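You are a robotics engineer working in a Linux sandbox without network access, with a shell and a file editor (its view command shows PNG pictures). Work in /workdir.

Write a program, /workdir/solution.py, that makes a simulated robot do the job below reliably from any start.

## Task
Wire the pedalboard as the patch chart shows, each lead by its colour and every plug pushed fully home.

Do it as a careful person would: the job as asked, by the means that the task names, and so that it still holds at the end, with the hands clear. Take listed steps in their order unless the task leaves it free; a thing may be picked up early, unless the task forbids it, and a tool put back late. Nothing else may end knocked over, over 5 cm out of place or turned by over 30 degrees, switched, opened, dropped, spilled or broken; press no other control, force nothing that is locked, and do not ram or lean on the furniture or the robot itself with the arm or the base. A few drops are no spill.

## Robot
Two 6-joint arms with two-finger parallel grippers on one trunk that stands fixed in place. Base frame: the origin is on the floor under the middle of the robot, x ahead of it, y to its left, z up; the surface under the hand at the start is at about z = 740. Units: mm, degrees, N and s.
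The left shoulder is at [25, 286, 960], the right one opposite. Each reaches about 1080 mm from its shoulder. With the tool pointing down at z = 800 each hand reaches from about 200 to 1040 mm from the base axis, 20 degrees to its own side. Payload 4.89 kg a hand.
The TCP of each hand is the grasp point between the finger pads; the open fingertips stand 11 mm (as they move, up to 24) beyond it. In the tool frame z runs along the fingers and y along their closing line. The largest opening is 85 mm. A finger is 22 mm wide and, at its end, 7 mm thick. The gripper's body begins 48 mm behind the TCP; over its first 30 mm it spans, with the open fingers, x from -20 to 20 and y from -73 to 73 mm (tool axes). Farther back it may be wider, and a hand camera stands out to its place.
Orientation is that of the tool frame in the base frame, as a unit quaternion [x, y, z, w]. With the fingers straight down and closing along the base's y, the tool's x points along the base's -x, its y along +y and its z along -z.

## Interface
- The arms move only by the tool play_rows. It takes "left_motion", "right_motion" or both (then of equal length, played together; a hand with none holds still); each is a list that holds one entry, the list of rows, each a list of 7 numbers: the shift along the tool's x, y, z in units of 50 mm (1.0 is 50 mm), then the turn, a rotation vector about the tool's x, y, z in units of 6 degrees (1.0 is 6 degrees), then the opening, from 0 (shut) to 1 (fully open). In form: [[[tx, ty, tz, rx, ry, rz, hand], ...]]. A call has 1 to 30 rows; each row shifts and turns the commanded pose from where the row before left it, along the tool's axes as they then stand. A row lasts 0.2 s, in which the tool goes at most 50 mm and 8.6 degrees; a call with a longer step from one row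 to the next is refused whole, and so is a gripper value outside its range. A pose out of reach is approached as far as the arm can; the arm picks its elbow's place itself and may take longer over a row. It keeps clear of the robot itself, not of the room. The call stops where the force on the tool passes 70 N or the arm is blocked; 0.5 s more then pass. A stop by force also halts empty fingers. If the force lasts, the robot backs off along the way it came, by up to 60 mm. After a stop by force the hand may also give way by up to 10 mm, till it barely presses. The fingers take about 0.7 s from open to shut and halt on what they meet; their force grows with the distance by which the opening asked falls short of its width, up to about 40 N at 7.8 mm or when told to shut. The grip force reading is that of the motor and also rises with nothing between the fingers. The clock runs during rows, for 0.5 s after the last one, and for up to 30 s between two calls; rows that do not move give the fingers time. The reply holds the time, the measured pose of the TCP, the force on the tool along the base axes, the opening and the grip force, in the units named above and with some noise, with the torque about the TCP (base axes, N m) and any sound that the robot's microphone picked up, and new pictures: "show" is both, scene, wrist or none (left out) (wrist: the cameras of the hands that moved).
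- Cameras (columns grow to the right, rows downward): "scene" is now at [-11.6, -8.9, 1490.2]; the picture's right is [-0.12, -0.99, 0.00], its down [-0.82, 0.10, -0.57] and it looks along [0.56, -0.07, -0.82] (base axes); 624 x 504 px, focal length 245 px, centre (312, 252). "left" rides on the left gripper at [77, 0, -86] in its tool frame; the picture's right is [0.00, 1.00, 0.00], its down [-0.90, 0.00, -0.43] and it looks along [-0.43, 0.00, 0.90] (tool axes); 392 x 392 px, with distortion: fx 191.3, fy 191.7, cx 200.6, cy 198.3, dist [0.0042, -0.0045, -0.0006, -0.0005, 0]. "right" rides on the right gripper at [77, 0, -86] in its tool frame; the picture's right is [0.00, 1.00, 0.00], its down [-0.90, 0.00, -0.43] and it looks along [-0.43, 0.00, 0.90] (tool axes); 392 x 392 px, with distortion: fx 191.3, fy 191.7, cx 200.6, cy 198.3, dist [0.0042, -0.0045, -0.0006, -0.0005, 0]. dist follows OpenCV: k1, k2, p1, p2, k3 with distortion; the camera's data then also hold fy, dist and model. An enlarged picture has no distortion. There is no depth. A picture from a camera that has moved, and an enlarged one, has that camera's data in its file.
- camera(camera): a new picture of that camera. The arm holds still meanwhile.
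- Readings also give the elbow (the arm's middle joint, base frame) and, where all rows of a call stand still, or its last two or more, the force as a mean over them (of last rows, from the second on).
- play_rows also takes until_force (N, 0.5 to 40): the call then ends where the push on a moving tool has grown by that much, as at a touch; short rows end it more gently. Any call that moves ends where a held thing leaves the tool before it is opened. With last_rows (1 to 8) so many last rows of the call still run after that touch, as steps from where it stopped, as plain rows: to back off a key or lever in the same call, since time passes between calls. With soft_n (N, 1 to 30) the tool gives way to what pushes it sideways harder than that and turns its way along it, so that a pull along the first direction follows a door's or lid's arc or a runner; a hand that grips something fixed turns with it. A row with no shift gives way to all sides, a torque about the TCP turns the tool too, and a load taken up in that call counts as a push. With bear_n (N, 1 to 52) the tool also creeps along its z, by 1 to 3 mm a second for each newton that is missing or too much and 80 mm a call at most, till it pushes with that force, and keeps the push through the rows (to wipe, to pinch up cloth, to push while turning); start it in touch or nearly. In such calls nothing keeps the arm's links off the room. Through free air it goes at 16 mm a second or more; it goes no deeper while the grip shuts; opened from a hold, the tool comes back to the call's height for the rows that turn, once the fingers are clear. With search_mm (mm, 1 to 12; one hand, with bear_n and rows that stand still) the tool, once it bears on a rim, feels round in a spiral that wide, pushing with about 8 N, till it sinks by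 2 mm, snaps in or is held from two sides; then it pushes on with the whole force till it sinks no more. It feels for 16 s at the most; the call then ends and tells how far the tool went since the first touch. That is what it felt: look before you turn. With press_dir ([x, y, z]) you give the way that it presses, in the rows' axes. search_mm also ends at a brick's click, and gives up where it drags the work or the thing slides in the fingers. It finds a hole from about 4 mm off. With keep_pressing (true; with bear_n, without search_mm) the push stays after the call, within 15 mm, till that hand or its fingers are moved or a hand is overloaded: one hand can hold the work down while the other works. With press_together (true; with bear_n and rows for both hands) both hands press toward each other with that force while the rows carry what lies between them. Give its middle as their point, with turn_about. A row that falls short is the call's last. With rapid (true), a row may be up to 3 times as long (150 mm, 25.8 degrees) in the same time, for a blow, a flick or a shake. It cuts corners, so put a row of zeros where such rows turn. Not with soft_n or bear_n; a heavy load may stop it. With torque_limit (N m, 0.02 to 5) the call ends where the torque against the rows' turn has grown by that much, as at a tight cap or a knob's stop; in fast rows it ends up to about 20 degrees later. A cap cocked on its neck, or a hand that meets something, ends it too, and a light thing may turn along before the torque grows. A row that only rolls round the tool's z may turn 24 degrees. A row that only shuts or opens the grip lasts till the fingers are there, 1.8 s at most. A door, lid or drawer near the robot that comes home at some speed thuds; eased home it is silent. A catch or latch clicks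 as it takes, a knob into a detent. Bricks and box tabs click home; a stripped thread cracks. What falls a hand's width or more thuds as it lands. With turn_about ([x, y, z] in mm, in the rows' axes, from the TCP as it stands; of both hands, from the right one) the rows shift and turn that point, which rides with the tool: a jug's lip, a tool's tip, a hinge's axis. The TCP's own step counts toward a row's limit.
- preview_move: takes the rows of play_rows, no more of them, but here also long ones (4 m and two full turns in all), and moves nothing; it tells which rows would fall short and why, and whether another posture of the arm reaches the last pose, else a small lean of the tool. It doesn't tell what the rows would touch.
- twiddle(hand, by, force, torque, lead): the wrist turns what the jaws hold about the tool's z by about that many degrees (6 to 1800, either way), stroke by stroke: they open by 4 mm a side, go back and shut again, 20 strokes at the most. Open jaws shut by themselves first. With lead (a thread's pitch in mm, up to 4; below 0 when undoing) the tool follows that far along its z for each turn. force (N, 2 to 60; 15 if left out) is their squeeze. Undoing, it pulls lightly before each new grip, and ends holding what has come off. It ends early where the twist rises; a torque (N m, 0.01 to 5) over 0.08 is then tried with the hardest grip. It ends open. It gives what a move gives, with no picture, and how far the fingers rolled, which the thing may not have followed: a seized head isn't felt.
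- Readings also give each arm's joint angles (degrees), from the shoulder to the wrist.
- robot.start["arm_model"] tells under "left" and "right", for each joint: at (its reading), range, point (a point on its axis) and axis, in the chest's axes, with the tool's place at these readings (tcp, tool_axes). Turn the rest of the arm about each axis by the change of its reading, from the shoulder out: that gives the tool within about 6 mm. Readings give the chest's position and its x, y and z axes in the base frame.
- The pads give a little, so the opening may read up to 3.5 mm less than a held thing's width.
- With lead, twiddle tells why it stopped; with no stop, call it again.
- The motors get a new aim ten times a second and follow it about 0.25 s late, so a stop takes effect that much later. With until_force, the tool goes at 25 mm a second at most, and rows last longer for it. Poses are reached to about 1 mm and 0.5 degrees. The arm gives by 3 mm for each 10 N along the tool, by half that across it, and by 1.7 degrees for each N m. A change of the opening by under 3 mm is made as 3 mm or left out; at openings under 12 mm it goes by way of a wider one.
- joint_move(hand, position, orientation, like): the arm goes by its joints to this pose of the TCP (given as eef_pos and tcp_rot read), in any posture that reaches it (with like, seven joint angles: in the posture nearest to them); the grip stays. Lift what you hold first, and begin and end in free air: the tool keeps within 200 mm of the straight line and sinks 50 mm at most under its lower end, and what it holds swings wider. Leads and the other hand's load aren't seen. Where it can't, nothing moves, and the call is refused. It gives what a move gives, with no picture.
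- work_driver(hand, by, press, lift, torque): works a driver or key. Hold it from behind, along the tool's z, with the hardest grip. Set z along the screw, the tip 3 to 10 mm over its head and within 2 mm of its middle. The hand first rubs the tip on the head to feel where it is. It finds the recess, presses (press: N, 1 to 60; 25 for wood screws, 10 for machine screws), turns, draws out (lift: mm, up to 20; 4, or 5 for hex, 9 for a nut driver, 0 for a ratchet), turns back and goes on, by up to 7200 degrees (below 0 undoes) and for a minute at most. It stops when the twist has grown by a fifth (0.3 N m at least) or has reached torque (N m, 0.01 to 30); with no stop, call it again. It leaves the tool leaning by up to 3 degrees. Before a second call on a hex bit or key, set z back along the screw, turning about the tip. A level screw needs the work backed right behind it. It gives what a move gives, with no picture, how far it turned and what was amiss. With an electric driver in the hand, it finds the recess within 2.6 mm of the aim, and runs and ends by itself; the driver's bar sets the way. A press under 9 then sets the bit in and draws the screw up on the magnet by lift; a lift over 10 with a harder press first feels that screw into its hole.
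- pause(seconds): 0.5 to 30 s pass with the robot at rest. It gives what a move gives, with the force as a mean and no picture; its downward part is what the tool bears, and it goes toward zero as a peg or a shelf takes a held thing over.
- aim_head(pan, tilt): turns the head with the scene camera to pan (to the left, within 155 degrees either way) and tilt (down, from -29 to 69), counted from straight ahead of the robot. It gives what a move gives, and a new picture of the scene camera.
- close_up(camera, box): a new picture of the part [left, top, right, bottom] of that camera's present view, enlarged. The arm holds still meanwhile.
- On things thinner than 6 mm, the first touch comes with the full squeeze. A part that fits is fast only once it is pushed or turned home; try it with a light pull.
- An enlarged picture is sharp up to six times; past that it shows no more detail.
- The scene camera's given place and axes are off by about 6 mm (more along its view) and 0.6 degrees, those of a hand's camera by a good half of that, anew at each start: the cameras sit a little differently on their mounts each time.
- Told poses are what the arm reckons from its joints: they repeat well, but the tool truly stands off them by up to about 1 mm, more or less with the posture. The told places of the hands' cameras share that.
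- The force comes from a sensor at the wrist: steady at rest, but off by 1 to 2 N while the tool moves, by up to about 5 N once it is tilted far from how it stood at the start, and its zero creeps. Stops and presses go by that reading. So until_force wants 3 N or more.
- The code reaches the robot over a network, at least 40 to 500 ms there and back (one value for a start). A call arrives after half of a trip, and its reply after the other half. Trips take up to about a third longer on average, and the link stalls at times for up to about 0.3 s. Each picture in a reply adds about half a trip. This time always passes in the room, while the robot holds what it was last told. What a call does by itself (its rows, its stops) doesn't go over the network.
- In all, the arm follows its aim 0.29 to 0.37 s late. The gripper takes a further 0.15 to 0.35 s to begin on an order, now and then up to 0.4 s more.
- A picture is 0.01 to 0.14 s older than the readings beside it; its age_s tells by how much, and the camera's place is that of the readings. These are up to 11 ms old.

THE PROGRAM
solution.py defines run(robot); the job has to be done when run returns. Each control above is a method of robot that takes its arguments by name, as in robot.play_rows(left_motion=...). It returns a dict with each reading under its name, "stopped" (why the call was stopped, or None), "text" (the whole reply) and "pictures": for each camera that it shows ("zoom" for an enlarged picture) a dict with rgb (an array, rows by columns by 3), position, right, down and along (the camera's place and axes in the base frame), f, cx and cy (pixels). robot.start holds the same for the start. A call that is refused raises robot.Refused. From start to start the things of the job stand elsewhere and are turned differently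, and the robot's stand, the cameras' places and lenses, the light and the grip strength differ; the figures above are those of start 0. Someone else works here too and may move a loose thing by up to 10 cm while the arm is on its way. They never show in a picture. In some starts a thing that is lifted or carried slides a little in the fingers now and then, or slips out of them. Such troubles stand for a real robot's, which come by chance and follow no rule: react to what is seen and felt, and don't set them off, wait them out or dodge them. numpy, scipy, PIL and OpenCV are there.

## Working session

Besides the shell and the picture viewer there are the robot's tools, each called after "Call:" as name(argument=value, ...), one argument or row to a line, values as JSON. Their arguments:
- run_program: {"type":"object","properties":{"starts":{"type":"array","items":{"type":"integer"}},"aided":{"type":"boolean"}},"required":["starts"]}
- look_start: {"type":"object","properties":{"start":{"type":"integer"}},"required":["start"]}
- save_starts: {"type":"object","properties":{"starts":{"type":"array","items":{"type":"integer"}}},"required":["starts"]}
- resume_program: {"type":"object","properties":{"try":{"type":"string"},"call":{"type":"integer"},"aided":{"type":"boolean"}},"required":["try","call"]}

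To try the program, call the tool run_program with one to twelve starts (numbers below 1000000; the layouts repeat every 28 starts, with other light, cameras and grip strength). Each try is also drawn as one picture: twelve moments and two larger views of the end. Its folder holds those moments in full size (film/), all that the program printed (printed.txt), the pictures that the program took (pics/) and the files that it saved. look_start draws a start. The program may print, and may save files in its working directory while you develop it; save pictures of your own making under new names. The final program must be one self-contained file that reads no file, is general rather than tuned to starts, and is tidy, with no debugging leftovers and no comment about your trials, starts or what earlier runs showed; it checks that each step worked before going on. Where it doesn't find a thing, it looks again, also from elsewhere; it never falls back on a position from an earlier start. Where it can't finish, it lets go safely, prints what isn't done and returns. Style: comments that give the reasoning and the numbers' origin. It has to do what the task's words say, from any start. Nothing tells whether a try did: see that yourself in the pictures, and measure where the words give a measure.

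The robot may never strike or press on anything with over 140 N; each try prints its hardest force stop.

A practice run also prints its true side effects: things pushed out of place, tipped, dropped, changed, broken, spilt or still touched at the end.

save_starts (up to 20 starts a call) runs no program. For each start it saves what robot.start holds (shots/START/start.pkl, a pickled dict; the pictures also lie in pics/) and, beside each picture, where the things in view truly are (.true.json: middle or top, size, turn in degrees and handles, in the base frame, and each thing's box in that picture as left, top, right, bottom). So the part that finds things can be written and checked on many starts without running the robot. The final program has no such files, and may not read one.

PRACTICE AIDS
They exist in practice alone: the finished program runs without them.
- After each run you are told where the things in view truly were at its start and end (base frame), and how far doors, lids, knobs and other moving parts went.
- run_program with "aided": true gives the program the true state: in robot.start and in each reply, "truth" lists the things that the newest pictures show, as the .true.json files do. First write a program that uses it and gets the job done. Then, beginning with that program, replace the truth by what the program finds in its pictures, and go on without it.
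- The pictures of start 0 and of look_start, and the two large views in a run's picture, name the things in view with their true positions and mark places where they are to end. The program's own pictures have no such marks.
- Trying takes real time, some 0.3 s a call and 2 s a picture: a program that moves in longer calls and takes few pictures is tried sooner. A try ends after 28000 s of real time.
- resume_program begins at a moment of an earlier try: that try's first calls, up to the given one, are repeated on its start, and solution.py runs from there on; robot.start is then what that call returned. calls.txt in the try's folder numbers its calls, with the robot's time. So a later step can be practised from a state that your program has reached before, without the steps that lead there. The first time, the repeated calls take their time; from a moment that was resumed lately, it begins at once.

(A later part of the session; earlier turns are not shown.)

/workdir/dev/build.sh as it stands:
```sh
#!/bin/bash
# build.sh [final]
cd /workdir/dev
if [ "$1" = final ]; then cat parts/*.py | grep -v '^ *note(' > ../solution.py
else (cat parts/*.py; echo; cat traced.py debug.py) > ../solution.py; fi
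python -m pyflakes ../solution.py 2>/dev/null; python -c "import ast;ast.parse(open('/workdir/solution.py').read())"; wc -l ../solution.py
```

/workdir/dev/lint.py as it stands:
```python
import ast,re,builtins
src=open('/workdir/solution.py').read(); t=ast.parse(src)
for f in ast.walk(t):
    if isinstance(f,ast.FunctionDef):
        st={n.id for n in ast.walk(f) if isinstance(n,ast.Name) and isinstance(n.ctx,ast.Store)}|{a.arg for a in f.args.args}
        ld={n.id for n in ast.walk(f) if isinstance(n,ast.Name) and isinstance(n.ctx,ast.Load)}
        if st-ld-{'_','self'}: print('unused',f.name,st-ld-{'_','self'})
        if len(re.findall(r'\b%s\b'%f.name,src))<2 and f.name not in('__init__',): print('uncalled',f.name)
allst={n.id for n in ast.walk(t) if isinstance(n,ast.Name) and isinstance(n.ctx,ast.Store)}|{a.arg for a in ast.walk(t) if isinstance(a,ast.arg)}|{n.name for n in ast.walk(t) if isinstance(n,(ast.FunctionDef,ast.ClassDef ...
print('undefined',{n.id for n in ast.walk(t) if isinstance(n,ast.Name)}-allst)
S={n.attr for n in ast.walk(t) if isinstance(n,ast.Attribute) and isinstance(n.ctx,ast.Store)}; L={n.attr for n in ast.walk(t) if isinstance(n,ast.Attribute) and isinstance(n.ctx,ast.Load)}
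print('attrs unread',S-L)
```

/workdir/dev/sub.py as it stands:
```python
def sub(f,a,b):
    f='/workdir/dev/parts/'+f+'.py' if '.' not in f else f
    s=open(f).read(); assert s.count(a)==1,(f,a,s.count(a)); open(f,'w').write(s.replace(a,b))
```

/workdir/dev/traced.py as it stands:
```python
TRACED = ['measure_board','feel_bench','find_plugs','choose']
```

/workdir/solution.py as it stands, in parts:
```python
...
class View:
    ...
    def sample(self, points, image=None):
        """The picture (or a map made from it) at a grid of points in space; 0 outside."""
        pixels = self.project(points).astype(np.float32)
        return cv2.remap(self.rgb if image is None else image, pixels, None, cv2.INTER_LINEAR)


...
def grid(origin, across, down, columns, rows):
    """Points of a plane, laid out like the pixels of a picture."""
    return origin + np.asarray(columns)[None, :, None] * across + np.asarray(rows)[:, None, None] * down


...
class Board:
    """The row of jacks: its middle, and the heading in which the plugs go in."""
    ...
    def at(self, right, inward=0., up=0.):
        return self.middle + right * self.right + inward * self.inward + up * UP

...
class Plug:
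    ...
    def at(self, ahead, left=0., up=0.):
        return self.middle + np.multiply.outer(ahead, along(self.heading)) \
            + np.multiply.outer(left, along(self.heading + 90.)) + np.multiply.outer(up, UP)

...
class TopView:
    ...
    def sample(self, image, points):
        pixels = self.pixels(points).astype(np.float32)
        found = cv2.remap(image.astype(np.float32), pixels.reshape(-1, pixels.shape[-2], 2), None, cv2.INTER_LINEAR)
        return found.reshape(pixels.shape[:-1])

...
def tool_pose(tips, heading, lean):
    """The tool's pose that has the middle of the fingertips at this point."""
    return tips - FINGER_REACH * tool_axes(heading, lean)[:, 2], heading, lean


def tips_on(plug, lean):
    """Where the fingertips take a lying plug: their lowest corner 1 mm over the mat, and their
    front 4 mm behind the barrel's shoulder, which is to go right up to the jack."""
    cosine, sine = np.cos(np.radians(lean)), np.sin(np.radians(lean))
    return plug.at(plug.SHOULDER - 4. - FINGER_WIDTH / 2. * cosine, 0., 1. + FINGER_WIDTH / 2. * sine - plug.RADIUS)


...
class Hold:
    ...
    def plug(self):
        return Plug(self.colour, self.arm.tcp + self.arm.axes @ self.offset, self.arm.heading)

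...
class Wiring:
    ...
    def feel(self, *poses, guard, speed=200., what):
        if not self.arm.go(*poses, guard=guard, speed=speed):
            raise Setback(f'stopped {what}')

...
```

```bash
cd /workdir/dev && python - <<'E'
from sub import sub
sub('60_job', "        return [jack for jack in sorted(self.wanted) if abs(outs.get(jack, np.inf) - line) > 1.2]",
"        # What seems to be 3 mm deeper than home is no plug.\n        return [jack for jack in sorted(self.wanted) if not -3. < outs.get(jack, np.inf) - line <= 1.2]")
sub('60_job', '''"""Plug in one more plug; a half-plugged lead whose other plug isn't seen, or has failed four times, is laid anew."""''',
'''"""Put in one more plug. A half-plugged lead whose other plug isn't seen, or has failed four
        times, is first laid anew."""''')
sub('60_job', "        return sum(other.colour == plug.colour and np.linalg.norm(other.middle - plug.middle) < within for other in self.tried)",
"        return sum(other.colour == plug.colour and np.linalg.norm(other.middle - plug.middle) < within\n                   for other in self.tried)")
sub('60_job', "        self.feel(tool_pose(tips_on(plug, lean) - 3. * self.board.inward, plug.heading, lean), guard=5., what='over the jack')",
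"        tips = tips_on(plug, lean) - 3. * self.board.inward\n        self.feel(tool_pose(tips, plug.heading, lean), guard=5., what='over the jack')")
sub('60_job', "        slope = np.median([(outs[a] - outs[b]) / (Board.JACKS[a] - Board.JACKS[b]) for a, b in itertools.combinations(outs, 2)])",
"        slope = np.median([(outs[a] - outs[b]) / (Board.JACKS[a] - Board.JACKS[b])\n                           for a, b in itertools.combinations(outs, 2)])")
sub('20_board', """        return [view.sample(grid(self.at(right, 30., 22.), self.right, self.inward, np.arange(-38. - margin, 38. + margin, 0.5),
                                 np.arange(-28. - margin, 28. + margin, 0.5))) for right in self.BOXES[[0, -1]]]""",
"""        columns, rows = (np.arange(-half - margin, half + margin, 0.5) for half in (38., 28.))
        return [view.sample(grid(self.at(right, 30., 22.), self.right, self.inward, columns, rows))
                for right in self.BOXES[[0, -1]]]""")
E
./build.sh final && python lint.py; awk 'length > 125 {print FNR": "length}' ../solution.py; cp ../solution.py old/final_b.py; md5sum ../solution.py
```

```text
1618 ../solution.py
undefined set()
attrs unread set()
2917f7e53bda8bcf4c5d84d744c1626f  ../solution.py
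```

Call:
run_program(
  starts=[224,225,226,227,228,229,230,231,232,233,234,235],
)

```text
start 224: the program ran to its end; ended at 790 s after 264 calls; force stops 0; side effects: none; picture: runs/037_start224/film.png
truly, at the start (base frame, mm): red patch lead middle [476.0, -45.0, 745.0]; red patch plug middle [574.0, 25.0, 747.0], turned -61.0 degrees; red patch plug middle [594.0, -15.0, 747.0], turned -66.0 degrees; yellow patch lead middle [712.0, -229.0, 745.0]; yellow patch plug middle [718.0, -108.0, 747.0], turned -12.0 degrees; yellow patch plug middle [764.0, -120.0, 747.0], turned -16.0 degrees; blue patch lead middle [475.0, -1.0, 743.0]; blue patch plug middle [508.0, 116.0, 747.0], turned -27.0 degrees; blue patch plug middle [551.0, 94.0, 747.0], turned -27.0 degrees; white patch lead middle [756.0, -285.0, 744.0]; white patch plug middle [830.0, -191.0, 747.0], turned -51.0 degrees; white patch plug middle [864.0, -226.0, 747.0], turned -50.0 degrees; orange patch lead middle [589.0, -105.0, 743.0]; orange patch plug middle [669.0, -14.0, 747.0], turned -53.0 degrees; orange patch plug middle [698.0, -53.0, 747.0], turned -53.0 degrees; power valve middle [899.0, -388.0, 790.0], turned -60.0 degrees
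truly, at the end (base frame, mm): red patch lead middle [644.0, -28.0, 761.0]; red patch plug middle [655.0, 115.0, 784.0], turned -46.0 degrees; red patch plug middle [786.0, -23.0, 784.0], turned -46.0 degrees; yellow patch lead middle [735.0, -73.0, 784.0]; yellow patch plug middle [812.0, -50.0, 784.0], turned -47.0 degrees; yellow patch plug middle [852.0, -91.0, 784.0], turned -47.0 degrees; blue patch lead middle [745.0, -85.0, 781.0]; blue patch plug middle [878.0, -119.0, 784.0], turned -47.0 degrees; blue patch plug middle [721.0, 46.0, 784.0], turned -46.0 degrees; white patch lead middle [638.0, 34.0, 779.0]; white patch plug middle [747.0, 19.0, 784.0], turned -46.0 degrees; white patch plug middle [589.0, 183.0, 784.0], turned -45.0 degrees; orange patch lead middle [567.0, 40.0, 763.0]; orange patch plug middle [616.0, 156.0, 784.0], turned -46.0 degrees; orange patch plug middle [681.0, 87.0, 784.0], turned -46.0 degrees; pedalboard middle [788.0, 84.0, 780.0], turned -46.0 degrees
All leads are plugged as the chart shows, and seen fully home.

start 225: the program ran to its end; ended at 728 s after 255 calls; force stops 0; side effects: none; picture: runs/037_start225/film.png
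truly, at the start (base frame, mm): red patch lead middle [531.0, -112.0, 743.0]; red patch plug middle [594.0, -8.0, 747.0], turned -42.0 degrees; red patch plug middle [630.0, -40.0, 747.0], turned -42.0 degrees; yellow patch lead middle [671.0, -198.0, 743.0]; yellow patch plug middle [756.0, -110.0, 747.0], turned -56.0 degrees; yellow patch plug middle [783.0, -150.0, 747.0], turned -56.0 degrees; blue patch lead middle [482.0, -31.0, 743.0]; blue patch plug middle [552.0, 68.0, 747.0], turned -47.0 degrees; blue patch plug middle [585.0, 33.0, 747.0], turned -47.0 degrees; white patch lead middle [771.0, -290.0, 743.0]; white patch plug middle [868.0, -218.0, 747.0], turned -65.0 degrees; white patch plug middle [889.0, -261.0, 747.0], turned -65.0 degrees; orange patch lead middle [621.0, -136.0, 743.0]; orange patch plug middle [688.0, -34.0, 747.0], turned -45.0 degrees; orange patch plug middle [722.0, -68.0, 747.0], turned -45.0 degrees; pedalboard middle [819.0, 36.0, 780.0], turned -46.0 degrees
truly, at the end (base frame, mm): red patch lead middle [675.0, -77.0, 764.0]; red patch plug middle [686.0, 66.0, 784.0], turned -46.0 degrees; red patch plug middle [818.0, -70.0, 784.0], turned -46.0 degrees; yellow patch lead middle [779.0, -198.0, 763.0]; yellow patch plug middle [844.0, -98.0, 784.0], turned -46.0 degrees; yellow patch plug middle [884.0, -139.0, 784.0], turned -46.0 degrees; blue patch lead middle [753.0, -135.0, 779.0]; blue patch plug middle [910.0, -166.0, 784.0], turned -47.0 degrees; blue patch plug middle [752.0, -2.0, 784.0], turned -46.0 degrees; white patch lead middle [637.0, -21.0, 780.0]; white patch plug middle [778.0, -30.0, 784.0], turned -46.0 degrees; white patch plug middle [620.0, 134.0, 784.0], turned -46.0 degrees; orange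 patch lead middle [637.0, -26.0, 781.0]; orange patch plug middle [646.0, 107.0, 784.0], turned -46.0 degrees; orange patch plug middle [712.0, 39.0, 784.0], turned -46.0 degrees; pedalboard middle [819.0, 36.0, 780.0], turned -46.0 degrees
All leads are plugged as the chart shows, and seen fully home.

start 226: the program ran to its end; ended at 715 s after 255 calls; force stops 0; side effects: none; picture: runs/037_start226/film.png
truly, at the start (base frame, mm): red patch lead middle [580.0, -97.0, 743.0]; red patch plug middle [639.0, 9.0, 747.0], turned -40.0 degrees; red patch plug middle [676.0, -22.0, 747.0], turned -40.0 degrees; yellow patch lead middle [737.0, -188.0, 743.0]; yellow patch plug middle [786.0, -77.0, 747.0], turned -36.0 degrees; yellow patch plug middle [825.0, -105.0, 747.0], turned -36.0 degrees; blue patch lead middle [527.0, 37.0, 743.0]; blue patch plug middle [613.0, 123.0, 747.0], turned -56.0 degrees; blue patch plug middle [640.0, 83.0, 747.0], turned -56.0 degrees; white patch lead middle [725.0, -231.0, 745.0]; white patch plug middle [833.0, -175.0, 747.0], turned -74.0 degrees; white patch plug middle [846.0, -223.0, 747.0], turned -73.0 degrees; orange patch lead middle [675.0, -103.0, 743.0]; orange patch plug middle [742.0, -2.0, 747.0], turned -45.0 degrees; orange patch plug middle [776.0, -36.0, 747.0], turned -45.0 degrees; patch chart middle [975.0, 239.0, 963.0], turned -45.0 degrees
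truly, at the end (base frame, mm): red patch lead middle [727.0, -62.0, 762.0]; red patch plug middle [735.0, 81.0, 784.0], turned -45.0 degrees; red patch plug middle [870.0, -53.0, 784.0], turned -45.0 degrees; yellow patch lead middle [816.0, -116.0, 784.0]; yellow patch plug middle [896.0, -80.0, 784.0], turned -45.0 degrees; yellow patch plug middle [937.0, -120.0, 784.0], turned -45.0 degrees; blue patch lead middle [813.0, -126.0, 783.0]; blue patch plug middle [963.0, -148.0, 784.0], turned -45.0 degrees; blue patch plug middle [802.0, 14.0, 784.0], turned -45.0 degrees; white patch lead middle [704.0, 6.0, 782.0]; white patch plug middle [829.0, -13.0, 784.0], turned 135.0 degrees; white patch plug middle [668.0, 148.0, 784.0], turned 136.0 degrees; orange patch lead middle [653.0, 0.0, 763.0]; orange patch plug middle [695.0, 121.0, 784.0], turned -45.0 degrees; orange patch plug middle [762.0, 54.0, 784.0], turned -45.0 degrees; pedalboard middle [869.0, 53.0, 780.0], turned -45.0 degrees
All leads are plugged as the chart shows, and seen fully home.

start 227: the program ran to its end; ended at 690 s after 250 calls; force stops 0; side effects: none; picture: runs/037_start227/film.png
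truly, at the start (base frame, mm): red patch lead middle [538.0, -102.0, 743.0]; red patch plug middle [631.0, -23.0, 747.0], turned -61.0 degrees; red patch plug middle [654.0, -65.0, 747.0], turned -61.0 degrees; yellow patch lead middle [758.0, -263.0, 743.0]; yellow patch plug middle [791.0, -146.0, 747.0], turned -27.0 degrees; yellow patch plug middle [834.0, -168.0, 747.0], turned -27.0 degrees; blue patch lead middle [519.0, -17.0, 743.0]; blue patch plug middle [600.0, 74.0, 747.0], turned -53.0 degrees; blue patch plug middle [629.0, 36.0, 747.0], turned -53.0 degrees; white patch lead middle [807.0, -381.0, 743.0]; white patch plug middle [829.0, -261.0, 747.0], turned -22.0 degrees; white patch plug middle [873.0, -279.0, 747.0], turned -22.0 degrees; orange patch lead middle [621.0, -170.0, 743.0]; orange patch plug middle [702.0, -79.0, 747.0], turned -53.0 degrees; orange patch plug middle [731.0, -118.0, 747.0], turned -53.0 degrees
truly, at the end (base frame, mm): red patch lead middle [715.0, -121.0, 763.0]; red patch plug middle [724.0, 20.0, 784.0], turned -45.0 degrees; red patch plug middle [859.0, -114.0, 784.0], turned -45.0 degrees; yellow patch lead middle [805.0, -188.0, 783.0]; yellow patch plug middle [886.0, -141.0, 784.0], turned -45.0 degrees; yellow patch plug middle [927.0, -181.0, 784.0], turned -45.0 degrees; blue patch lead middle [799.0, -188.0, 785.0]; blue patch plug middle [954.0, -208.0, 784.0], turned -45.0 degrees; blue patch plug middle [792.0, -47.0, 784.0], turned -45.0 degrees; white patch lead middle [691.0, -72.0, 782.0]; white patch plug middle [819.0, -74.0, 784.0], turned -44.0 degrees; white patch plug middle [657.0, 86.0, 784.0], turned -44.0 degrees; orange patch lead middle [639.0, -58.0, 762.0]; orange patch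 plug middle [684.0, 60.0, 784.0], turned -45.0 degrees; orange patch plug middle [751.0, -7.0, 784.0], turned -45.0 degrees; pedalboard middle [858.0, -7.0, 780.0], turned -45.0 degrees
All leads are plugged as the chart shows, and seen fully home.

start 228: the program ran to its end; ended at 747 s after 288 calls; force stops 0; side effects: none; picture: runs/037_start228/film.png
truly, at the start (base frame, mm): red patch lead middle [582.0, -85.0, 743.0]; red patch plug middle [632.0, 25.0, 747.0], turned -36.0 degrees; red patch plug middle [671.0, -3.0, 747.0], turned -36.0 degrees; yellow patch lead middle [752.0, -179.0, 743.0]; yellow patch plug middle [813.0, -74.0, 747.0], turned -42.0 degrees; yellow patch plug middle [849.0, -106.0, 747.0], turned -42.0 degrees; blue patch lead middle [543.0, -2.0, 743.0]; blue patch plug middle [586.0, 111.0, 747.0], turned -32.0 degrees; blue patch plug middle [627.0, 86.0, 747.0], turned -32.0 degrees; white patch lead middle [817.0, -296.0, 743.0]; white patch plug middle [848.0, -178.0, 747.0], turned -26.0 degrees; white patch plug middle [891.0, -200.0, 747.0], turned -26.0 degrees; orange patch lead middle [684.0, -128.0, 743.0]; orange patch plug middle [749.0, -25.0, 747.0], turned -44.0 degrees; orange patch plug middle [783.0, -58.0, 747.0], turned -44.0 degrees; pedalboard middle [844.0, 82.0, 780.0], turned -46.0 degrees
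truly, at the end (base frame, mm): red patch lead middle [701.0, -31.0, 764.0]; red patch plug middle [711.0, 112.0, 784.0], turned -46.0 degrees; red patch plug middle [843.0, -24.0, 784.0], turned -46.0 degrees; yellow patch lead middle [805.0, -151.0, 763.0]; yellow patch plug middle [870.0, -52.0, 784.0], turned -46.0 degrees; yellow patch plug middle [910.0, -92.0, 784.0], turned -46.0 degrees; blue patch lead middle [779.0, -90.0, 778.0]; blue patch plug middle [936.0, -119.0, 784.0], turned -46.0 degrees; blue patch plug middle [777.0, 44.0, 784.0], turned -46.0 degrees; white patch lead middle [662.0, 24.0, 780.0]; white patch plug middle [804.0, 17.0, 784.0], turned -46.0 degrees; white patch plug middle [644.0, 180.0, 784.0], turned -46.0 degrees; orange patch lead middle [662.0, 19.0, 781.0]; orange patch plug middle [671.0, 152.0, 784.0], turned -45.0 degrees; orange patch plug middle [737.0, 84.0, 784.0], turned -45.0 degrees; pedalboard middle [844.0, 82.0, 780.0], turned -46.0 degrees
All leads are plugged as the chart shows, and seen fully home.

start 229: the program ran to its end; ended at 796 s after 264 calls; force stops 0; side effects: none; picture: runs/037_start229/film.png
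truly, at the start (base frame, mm): red patch lead middle [543.0, -48.0, 743.0]; red patch plug middle [602.0, 59.0, 747.0], turned -40.0 degrees; red patch plug middle [639.0, 28.0, 747.0], turned -40.0 degrees; yellow patch lead middle [653.0, -222.0, 743.0]; yellow patch plug middle [702.0, -111.0, 747.0], turned -35.0 degrees; yellow patch plug middle [741.0, -139.0, 747.0], turned -35.0 degrees; blue patch lead middle [399.0, 94.0, 743.0]; blue patch plug middle [506.0, 151.0, 747.0], turned -73.0 degrees; blue patch plug middle [520.0, 105.0, 747.0], turned -73.0 degrees; white patch lead middle [728.0, -315.0, 743.0]; white patch plug middle [751.0, -195.0, 747.0], turned -22.0 degrees; white patch plug middle [795.0, -214.0, 747.0], turned -22.0 degrees; orange patch lead middle [597.0, -154.0, 743.0]; orange patch plug middle [643.0, -42.0, 747.0], turned -34.0 degrees; orange patch plug middle [683.0, -69.0, 747.0], turned -34.0 degrees; pedalboard middle [796.0, 66.0, 780.0], turned -46.0 degrees
truly, at the end (base frame, mm): red patch lead middle [652.0, -47.0, 762.0]; red patch plug middle [663.0, 95.0, 784.0], turned -46.0 degrees; red patch plug middle [795.0, -41.0, 784.0], turned -46.0 degrees; yellow patch lead middle [737.0, -114.0, 781.0]; yellow patch plug middle [821.0, -68.0, 784.0], turned -46.0 degrees; yellow patch plug middle [861.0, -109.0, 784.0], turned -47.0 degrees; blue patch lead middle [732.0, -114.0, 783.0]; blue patch plug middle [887.0, -137.0, 784.0], turned -46.0 degrees; blue patch plug middle [729.0, 27.0, 784.0], turned -46.0 degrees; white patch lead middle [626.0, 3.0, 779.0]; white patch plug middle [755.0, 0.0, 784.0], turned -46.0 degrees; white patch plug middle [597.0, 164.0, 784.0], turned -45.0 degrees; orange patch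 lead middle [571.0, 25.0, 763.0]; orange patch plug middle [623.0, 136.0, 784.0], turned -46.0 degrees; orange patch plug middle [689.0, 68.0, 784.0], turned -46.0 degrees; pedalboard middle [796.0, 66.0, 780.0], turned -46.0 degrees
All leads are plugged as the chart shows, and seen fully home.

start 230: the program ran to its end; ended at 1001 s after 326 calls; force stops 0; side effects: none; picture: runs/037_start230/film.png
truly, at the start (base frame, mm): red patch lead middle [544.0, -99.0, 744.0]; red patch plug middle [606.0, -1.0, 747.0], turned -46.0 degrees; red patch plug middle [647.0, -25.0, 747.0], turned -44.0 degrees; yellow patch lead middle [689.0, -217.0, 744.0]; yellow patch plug middle [769.0, -124.0, 747.0], turned -50.0 degrees; yellow patch plug middle [797.0, -165.0, 747.0], turned -52.0 degrees; blue patch lead middle [512.0, -48.0, 744.0]; blue patch plug middle [558.0, 71.0, 747.0], turned -32.0 degrees; blue patch plug middle [589.0, 36.0, 747.0], turned -29.0 degrees; white patch lead middle [788.0, -306.0, 743.0]; white patch plug middle [839.0, -196.0, 747.0], turned -36.0 degrees; white patch plug middle [878.0, -224.0, 747.0], turned -36.0 degrees; orange patch lead middle [645.0, -191.0, 744.0]; orange patch plug middle [676.0, -74.0, 747.0], turned -27.0 degrees; orange patch plug middle [720.0, -96.0, 747.0], turned -27.0 degrees; pedalboard middle [814.0, 51.0, 780.0], turned -43.0 degrees
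truly, at the end (base frame, mm): red patch lead middle [696.0, -77.0, 778.0]; red patch plug middle [681.0, 74.0, 784.0], turned -42.0 degrees; red patch plug middle [820.0, -55.0, 784.0], turned -43.0 degrees; yellow patch lead middle [787.0, -183.0, 763.0]; yellow patch plug middle [848.0, -81.0, 784.0], turned -43.0 degrees; yellow patch plug middle [889.0, -119.0, 784.0], turned -43.0 degrees; blue patch lead middle [755.0, -116.0, 780.0]; blue patch plug middle [917.0, -145.0, 784.0], turned -43.0 degrees; blue patch plug middle [750.0, 10.0, 784.0], turned -43.0 degrees; white patch lead middle [638.0, -2.0, 788.0]; white patch plug middle [778.0, -16.0, 784.0], turned -43.0 degrees; white patch plug middle [611.0, 139.0, 784.0], turned -43.0 degrees; orange patch lead middle [650.0, -13.0, 772.0]; orange patch plug middle [639.0, 113.0, 784.0], turned -42.0 degrees; orange patch plug middle [708.0, 49.0, 784.0], turned -43.0 degrees; pedalboard middle [815.0, 52.0, 780.0], turned -43.0 degrees
All leads are plugged as the chart shows, and seen fully home.

start 231: the program ran to its end; ended at 716 s after 246 calls; force stops 0; side effects: none; picture: runs/037_start231/film.png
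truly, at the start (base frame, mm): red patch lead middle [587.0, -84.0, 744.0]; red patch plug middle [631.0, 27.0, 747.0], turned -32.0 degrees; red patch plug middle [661.0, 13.0, 747.0], turned -30.0 degrees; yellow patch lead middle [727.0, -170.0, 743.0]; yellow patch plug middle [815.0, -86.0, 747.0], turned -58.0 degrees; yellow patch plug middle [841.0, -127.0, 747.0], turned -58.0 degrees; blue patch lead middle [454.0, 47.0, 743.0]; blue patch plug middle [555.0, 115.0, 747.0], turned -68.0 degrees; blue patch plug middle [574.0, 70.0, 747.0], turned -68.0 degrees; white patch lead middle [780.0, -255.0, 743.0]; white patch plug middle [880.0, -185.0, 747.0], turned -66.0 degrees; white patch plug middle [899.0, -229.0, 747.0], turned -66.0 degrees; orange patch lead middle [631.0, -112.0, 744.0]; orange patch plug middle [721.0, -30.0, 747.0], turned -56.0 degrees; orange patch plug middle [745.0, -71.0, 747.0], turned -59.0 degrees; patch chart middle [996.0, 218.0, 963.0], turned -45.0 degrees
truly, at the end (base frame, mm): red patch lead middle [730.0, -52.0, 772.0]; red patch plug middle [729.0, 87.0, 784.0], turned 138.0 degrees; red patch plug middle [868.0, -42.0, 784.0], turned 137.0 degrees; yellow patch lead middle [838.0, -174.0, 763.0]; yellow patch plug middle [896.0, -69.0, 784.0], turned -43.0 degrees; yellow patch plug middle [937.0, -107.0, 784.0], turned -43.0 degrees; blue patch lead middle [821.0, -120.0, 783.0]; blue patch plug middle [965.0, -133.0, 784.0], turned -43.0 degrees; blue patch plug middle [799.0, 22.0, 784.0], turned -43.0 degrees; white patch lead middle [684.0, 10.0, 780.0]; white patch plug middle [826.0, -4.0, 784.0], turned -43.0 degrees; white patch plug middle [660.0, 152.0, 784.0], turned -43.0 degrees; orange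 patch lead middle [646.0, 7.0, 762.0]; orange patch plug middle [687.0, 126.0, 784.0], turned -43.0 degrees; orange patch plug middle [757.0, 61.0, 784.0], turned -43.0 degrees; pedalboard middle [864.0, 64.0, 780.0], turned -43.0 degrees
All leads are plugged as the chart shows, and seen fully home.

start 232: the program ran to its end; ended at 786 s after 266 calls; force stops 0; side effects: none; picture: runs/037_start232/film.png
truly, at the start (base frame, mm): red patch lead middle [633.0, 77.0, 743.0]; red patch plug middle [701.0, 177.0, 747.0], turned -46.0 degrees; red patch plug middle [735.0, 143.0, 747.0], turned -46.0 degrees; yellow patch lead middle [729.0, -83.0, 743.0]; yellow patch plug middle [812.0, 6.0, 747.0], turned -54.0 degrees; yellow patch plug middle [840.0, -33.0, 747.0], turned -54.0 degrees; blue patch lead middle [510.0, 136.0, 743.0]; blue patch plug middle [591.0, 227.0, 747.0], turned -53.0 degrees; blue patch plug middle [620.0, 188.0, 747.0], turned -53.0 degrees; white patch lead middle [851.0, -185.0, 743.0]; white patch plug middle [899.0, -74.0, 747.0], turned -35.0 degrees; white patch plug middle [938.0, -101.0, 747.0], turned -35.0 degrees; orange patch lead middle [684.0, -21.0, 743.0]; orange patch plug middle [748.0, 82.0, 747.0], turned -43.0 degrees; orange patch plug middle [783.0, 49.0, 747.0], turned -43.0 degrees; pointer knob middle [954.0, -331.0, 748.0], turned -15.0 degrees
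truly, at the end (base frame, mm): red patch lead middle [736.0, 99.0, 766.0]; red patch plug middle [731.0, 243.0, 784.0], turned -46.0 degrees; red patch plug middle [863.0, 106.0, 784.0], turned -46.0 degrees; yellow patch lead middle [823.0, -20.0, 763.0]; yellow patch plug middle [889.0, 79.0, 784.0], turned -46.0 degrees; yellow patch plug middle [929.0, 38.0, 784.0], turned -46.0 degrees; blue patch lead middle [812.0, 63.0, 775.0]; blue patch plug middle [955.0, 11.0, 784.0], turned -47.0 degrees; blue patch plug middle [797.0, 175.0, 784.0], turned -46.0 degrees; white patch lead middle [683.0, 166.0, 776.0]; white patch plug middle [823.0, 147.0, 784.0], turned -46.0 degrees; white patch plug middle [665.0, 312.0, 784.0], turned -46.0 degrees; orange patch lead middle [718.0, 160.0, 781.0]; orange patch plug middle [692.0, 284.0, 784.0], turned -45.0 degrees; orange patch plug middle [758.0, 216.0, 784.0], turned -46.0 degrees; pedalboard middle [864.0, 213.0, 780.0], turned -46.0 degrees
All leads are plugged as the chart shows, and seen fully home.

start 233: the program ran to its end; ended at 1164 s after 367 calls; force stops 0; side effects: none; picture: runs/037_start233/film.png
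truly, at the start (base frame, mm): red patch lead middle [509.0, -100.0, 743.0]; red patch plug middle [555.0, 12.0, 747.0], turned -33.0 degrees; red patch plug middle [595.0, -14.0, 747.0], turned -33.0 degrees; yellow patch lead middle [634.0, -220.0, 744.0]; yellow patch plug middle [709.0, -123.0, 747.0], turned -46.0 degrees; yellow patch plug middle [739.0, -160.0, 747.0], turned -52.0 degrees; blue patch lead middle [406.0, -29.0, 743.0]; blue patch plug middle [481.0, 65.0, 747.0], turned -50.0 degrees; blue patch plug middle [512.0, 29.0, 747.0], turned -50.0 degrees; white patch lead middle [664.0, -301.0, 743.0]; white patch plug middle [752.0, -217.0, 747.0], turned -57.0 degrees; white patch plug middle [778.0, -257.0, 747.0], turned -57.0 degrees; orange patch lead middle [597.0, -188.0, 744.0]; orange patch plug middle [630.0, -74.0, 747.0], turned -26.0 degrees; orange patch plug middle [656.0, -84.0, 747.0], turned -22.0 degrees; patch chart middle [890.0, 183.0, 963.0], turned -45.0 degrees
truly, at the end (base frame, mm): red patch lead middle [593.0, -45.0, 765.0]; red patch plug middle [603.0, 83.0, 784.0], turned -44.0 degrees; red patch plug middle [740.0, -48.0, 784.0], turned -44.0 degrees; yellow patch lead middle [693.0, -96.0, 772.0]; yellow patch plug middle [768.0, -74.0, 784.0], turned -44.0 degrees; yellow patch plug middle [809.0, -113.0, 784.0], turned -44.0 degrees; blue patch lead middle [693.0, -124.0, 776.0]; blue patch plug middle [837.0, -140.0, 784.0], turned -44.0 degrees; blue patch plug middle [672.0, 17.0, 784.0], turned -43.0 degrees; white patch lead middle [557.0, 6.0, 782.0]; white patch plug middle [699.0, -9.0, 784.0], turned -44.0 degrees; white patch plug middle [534.0, 149.0, 784.0], turned -44.0 degrees; orange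 patch lead middle [569.0, -8.0, 770.0]; orange patch plug middle [561.0, 122.0, 784.0], turned -43.0 degrees; orange patch plug middle [631.0, 57.0, 784.0], turned -43.0 degrees; pedalboard middle [737.0, 59.0, 780.0], turned -44.0 degrees
All leads are plugged as the chart shows, and seen fully home.

start 234: the program ran to its end; ended at 701 s after 246 calls; force stops 0; side effects: none; picture: runs/037_start234/film.png
truly, at the start (base frame, mm): red patch lead middle [610.0, 16.0, 743.0]; red patch plug middle [686.0, 112.0, 747.0], turned -50.0 degrees; red patch plug middle [717.0, 75.0, 747.0], turned -50.0 degrees; yellow patch lead middle [865.0, -197.0, 748.0]; yellow patch plug middle [826.0, -85.0, 747.0], turned 10.0 degrees; yellow patch plug middle [860.0, -75.0, 747.0], turned 9.0 degrees; blue patch lead middle [512.0, 42.0, 743.0]; blue patch plug middle [590.0, 135.0, 747.0], turned -52.0 degrees; blue patch plug middle [620.0, 97.0, 747.0], turned -52.0 degrees; white patch lead middle [806.0, -151.0, 743.0]; white patch plug middle [916.0, -180.0, 747.0], turned -86.0 degrees; orange patch lead middle [709.0, -69.0, 743.0]; orange patch plug middle [778.0, 31.0, 747.0], turned -46.0 degrees; orange patch plug middle [811.0, -3.0, 747.0], turned -46.0 degrees; pointer knob middle [954.0, -402.0, 748.0], turned -15.0 degrees; power valve middle [1005.0, -352.0, 790.0], turned -60.0 degrees
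truly, at the end (base frame, mm): red patch lead middle [714.0, 35.0, 764.0]; red patch plug middle [728.0, 177.0, 784.0], turned -47.0 degrees; red patch plug middle [857.0, 39.0, 784.0], turned -47.0 degrees; yellow patch lead middle [816.0, -88.0, 763.0]; yellow patch plug middle [883.0, 11.0, 784.0], turned -47.0 degrees; yellow patch plug middle [922.0, -31.0, 784.0], turned -47.0 degrees; blue patch lead middle [791.0, -26.0, 778.0]; blue patch plug middle [948.0, -59.0, 784.0], turned -48.0 degrees; blue patch plug middle [792.0, 108.0, 784.0], turned -47.0 degrees; white patch lead middle [677.0, 91.0, 779.0]; white patch plug middle [818.0, 80.0, 784.0], turned -47.0 degrees; white patch plug middle [663.0, 247.0, 784.0], turned -47.0 degrees; orange patch lead middle [677.0, 86.0, 780.0]; orange patch plug middle [689.0, 219.0, 784.0], turned -47.0 degrees; orange patch plug middle [754.0, 149.0, 784.0], turned -47.0 degrees; pedalboard middle [860.0, 145.0, 780.0], turned -47.0 degrees
All leads are plugged as the chart shows, and seen fully home.

start 235: the program ran to its end; ended at 1126 s after 331 calls; force stops 0; side effects: none; picture: runs/037_start235/film.png
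truly, at the start (base frame, mm): red patch lead middle [557.0, -135.0, 743.0]; red patch plug middle [630.0, -37.0, 747.0], turned -48.0 degrees; red patch plug middle [662.0, -73.0, 747.0], turned -48.0 degrees; yellow patch lead middle [720.0, -313.0, 745.0]; yellow patch plug middle [767.0, -202.0, 747.0], turned -37.0 degrees; yellow patch plug middle [808.0, -228.0, 747.0], turned -35.0 degrees; blue patch lead middle [416.0, -89.0, 743.0]; blue patch plug middle [522.0, -30.0, 747.0], turned -72.0 degrees; blue patch plug middle [537.0, -76.0, 747.0], turned -72.0 degrees; white patch lead middle [743.0, -323.0, 745.0]; white patch plug middle [848.0, -263.0, 747.0], turned -70.0 degrees; white patch plug middle [862.0, -302.0, 747.0], turned -71.0 degrees; orange patch lead middle [658.0, -242.0, 743.0]; orange patch plug middle [703.0, -130.0, 747.0], turned -33.0 degrees; orange patch plug middle [743.0, -156.0, 747.0], turned -33.0 degrees; pedalboard middle [815.0, -28.0, 780.0], turned -47.0 degrees
truly, at the end (base frame, mm): red patch lead middle [668.0, -137.0, 762.0]; red patch plug middle [683.0, 4.0, 784.0], turned -47.0 degrees; red patch plug middle [812.0, -135.0, 784.0], turned -47.0 degrees; yellow patch lead middle [772.0, -263.0, 763.0]; yellow patch plug middle [838.0, -163.0, 784.0], turned -47.0 degrees; yellow patch plug middle [877.0, -204.0, 784.0], turned -47.0 degrees; blue patch lead middle [764.0, -205.0, 779.0]; blue patch plug middle [902.0, -232.0, 784.0], turned -47.0 degrees; blue patch plug middle [747.0, -65.0, 784.0], turned -47.0 degrees; white patch lead middle [630.0, -74.0, 784.0]; white patch plug middle [773.0, -93.0, 784.0], turned -47.0 degrees; white patch plug middle [618.0, 74.0, 784.0], turned -47.0 degrees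; orange patch lead middle [617.0, -79.0, 783.0]; orange patch plug middle [644.0, 46.0, 784.0], turned -47.0 degrees; orange patch plug middle [708.0, -23.0, 784.0], turned -47.0 degrees; pedalboard middle [815.0, -28.0, 780.0], turned -47.0 degrees
Setback: stopped with the plug in hand.
All leads are plugged as the chart shows, and seen fully home.
```

```bash
cd /workdir && md5sum solution.py dev/old/final_b.py && wc -l solution.py && ls && ls -d */ | head -50
```

```text
2917f7e53bda8bcf4c5d84d744c1626f  solution.py
2917f7e53bda8bcf4c5d84d744c1626f  dev/old/final_b.py
1618 solution.py
dev
pics
runs
shots
solution.py
start0
dev/
pics/
runs/
shots/
start0/
```

```bash
cd /workdir && ls runs | tail -30 && ls runs/$(ls runs | tail -1) | head -30
```

```text
035_start343
035_start346
035_start349
035_start352
035_start355
035_start358
036_start364
036_start366
036_start367
036_start370
036_start372
036_start373
036_start376
036_start379
036_start382
036_start385
036_start388
036_start391
037_start224
037_start225
037_start226
037_start227
037_start228
037_start229
037_start230
037_start231
037_start232
037_start233
037_start234
037_start235
calls.txt
film
film.png
pics
printed.txt
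solution.py
```

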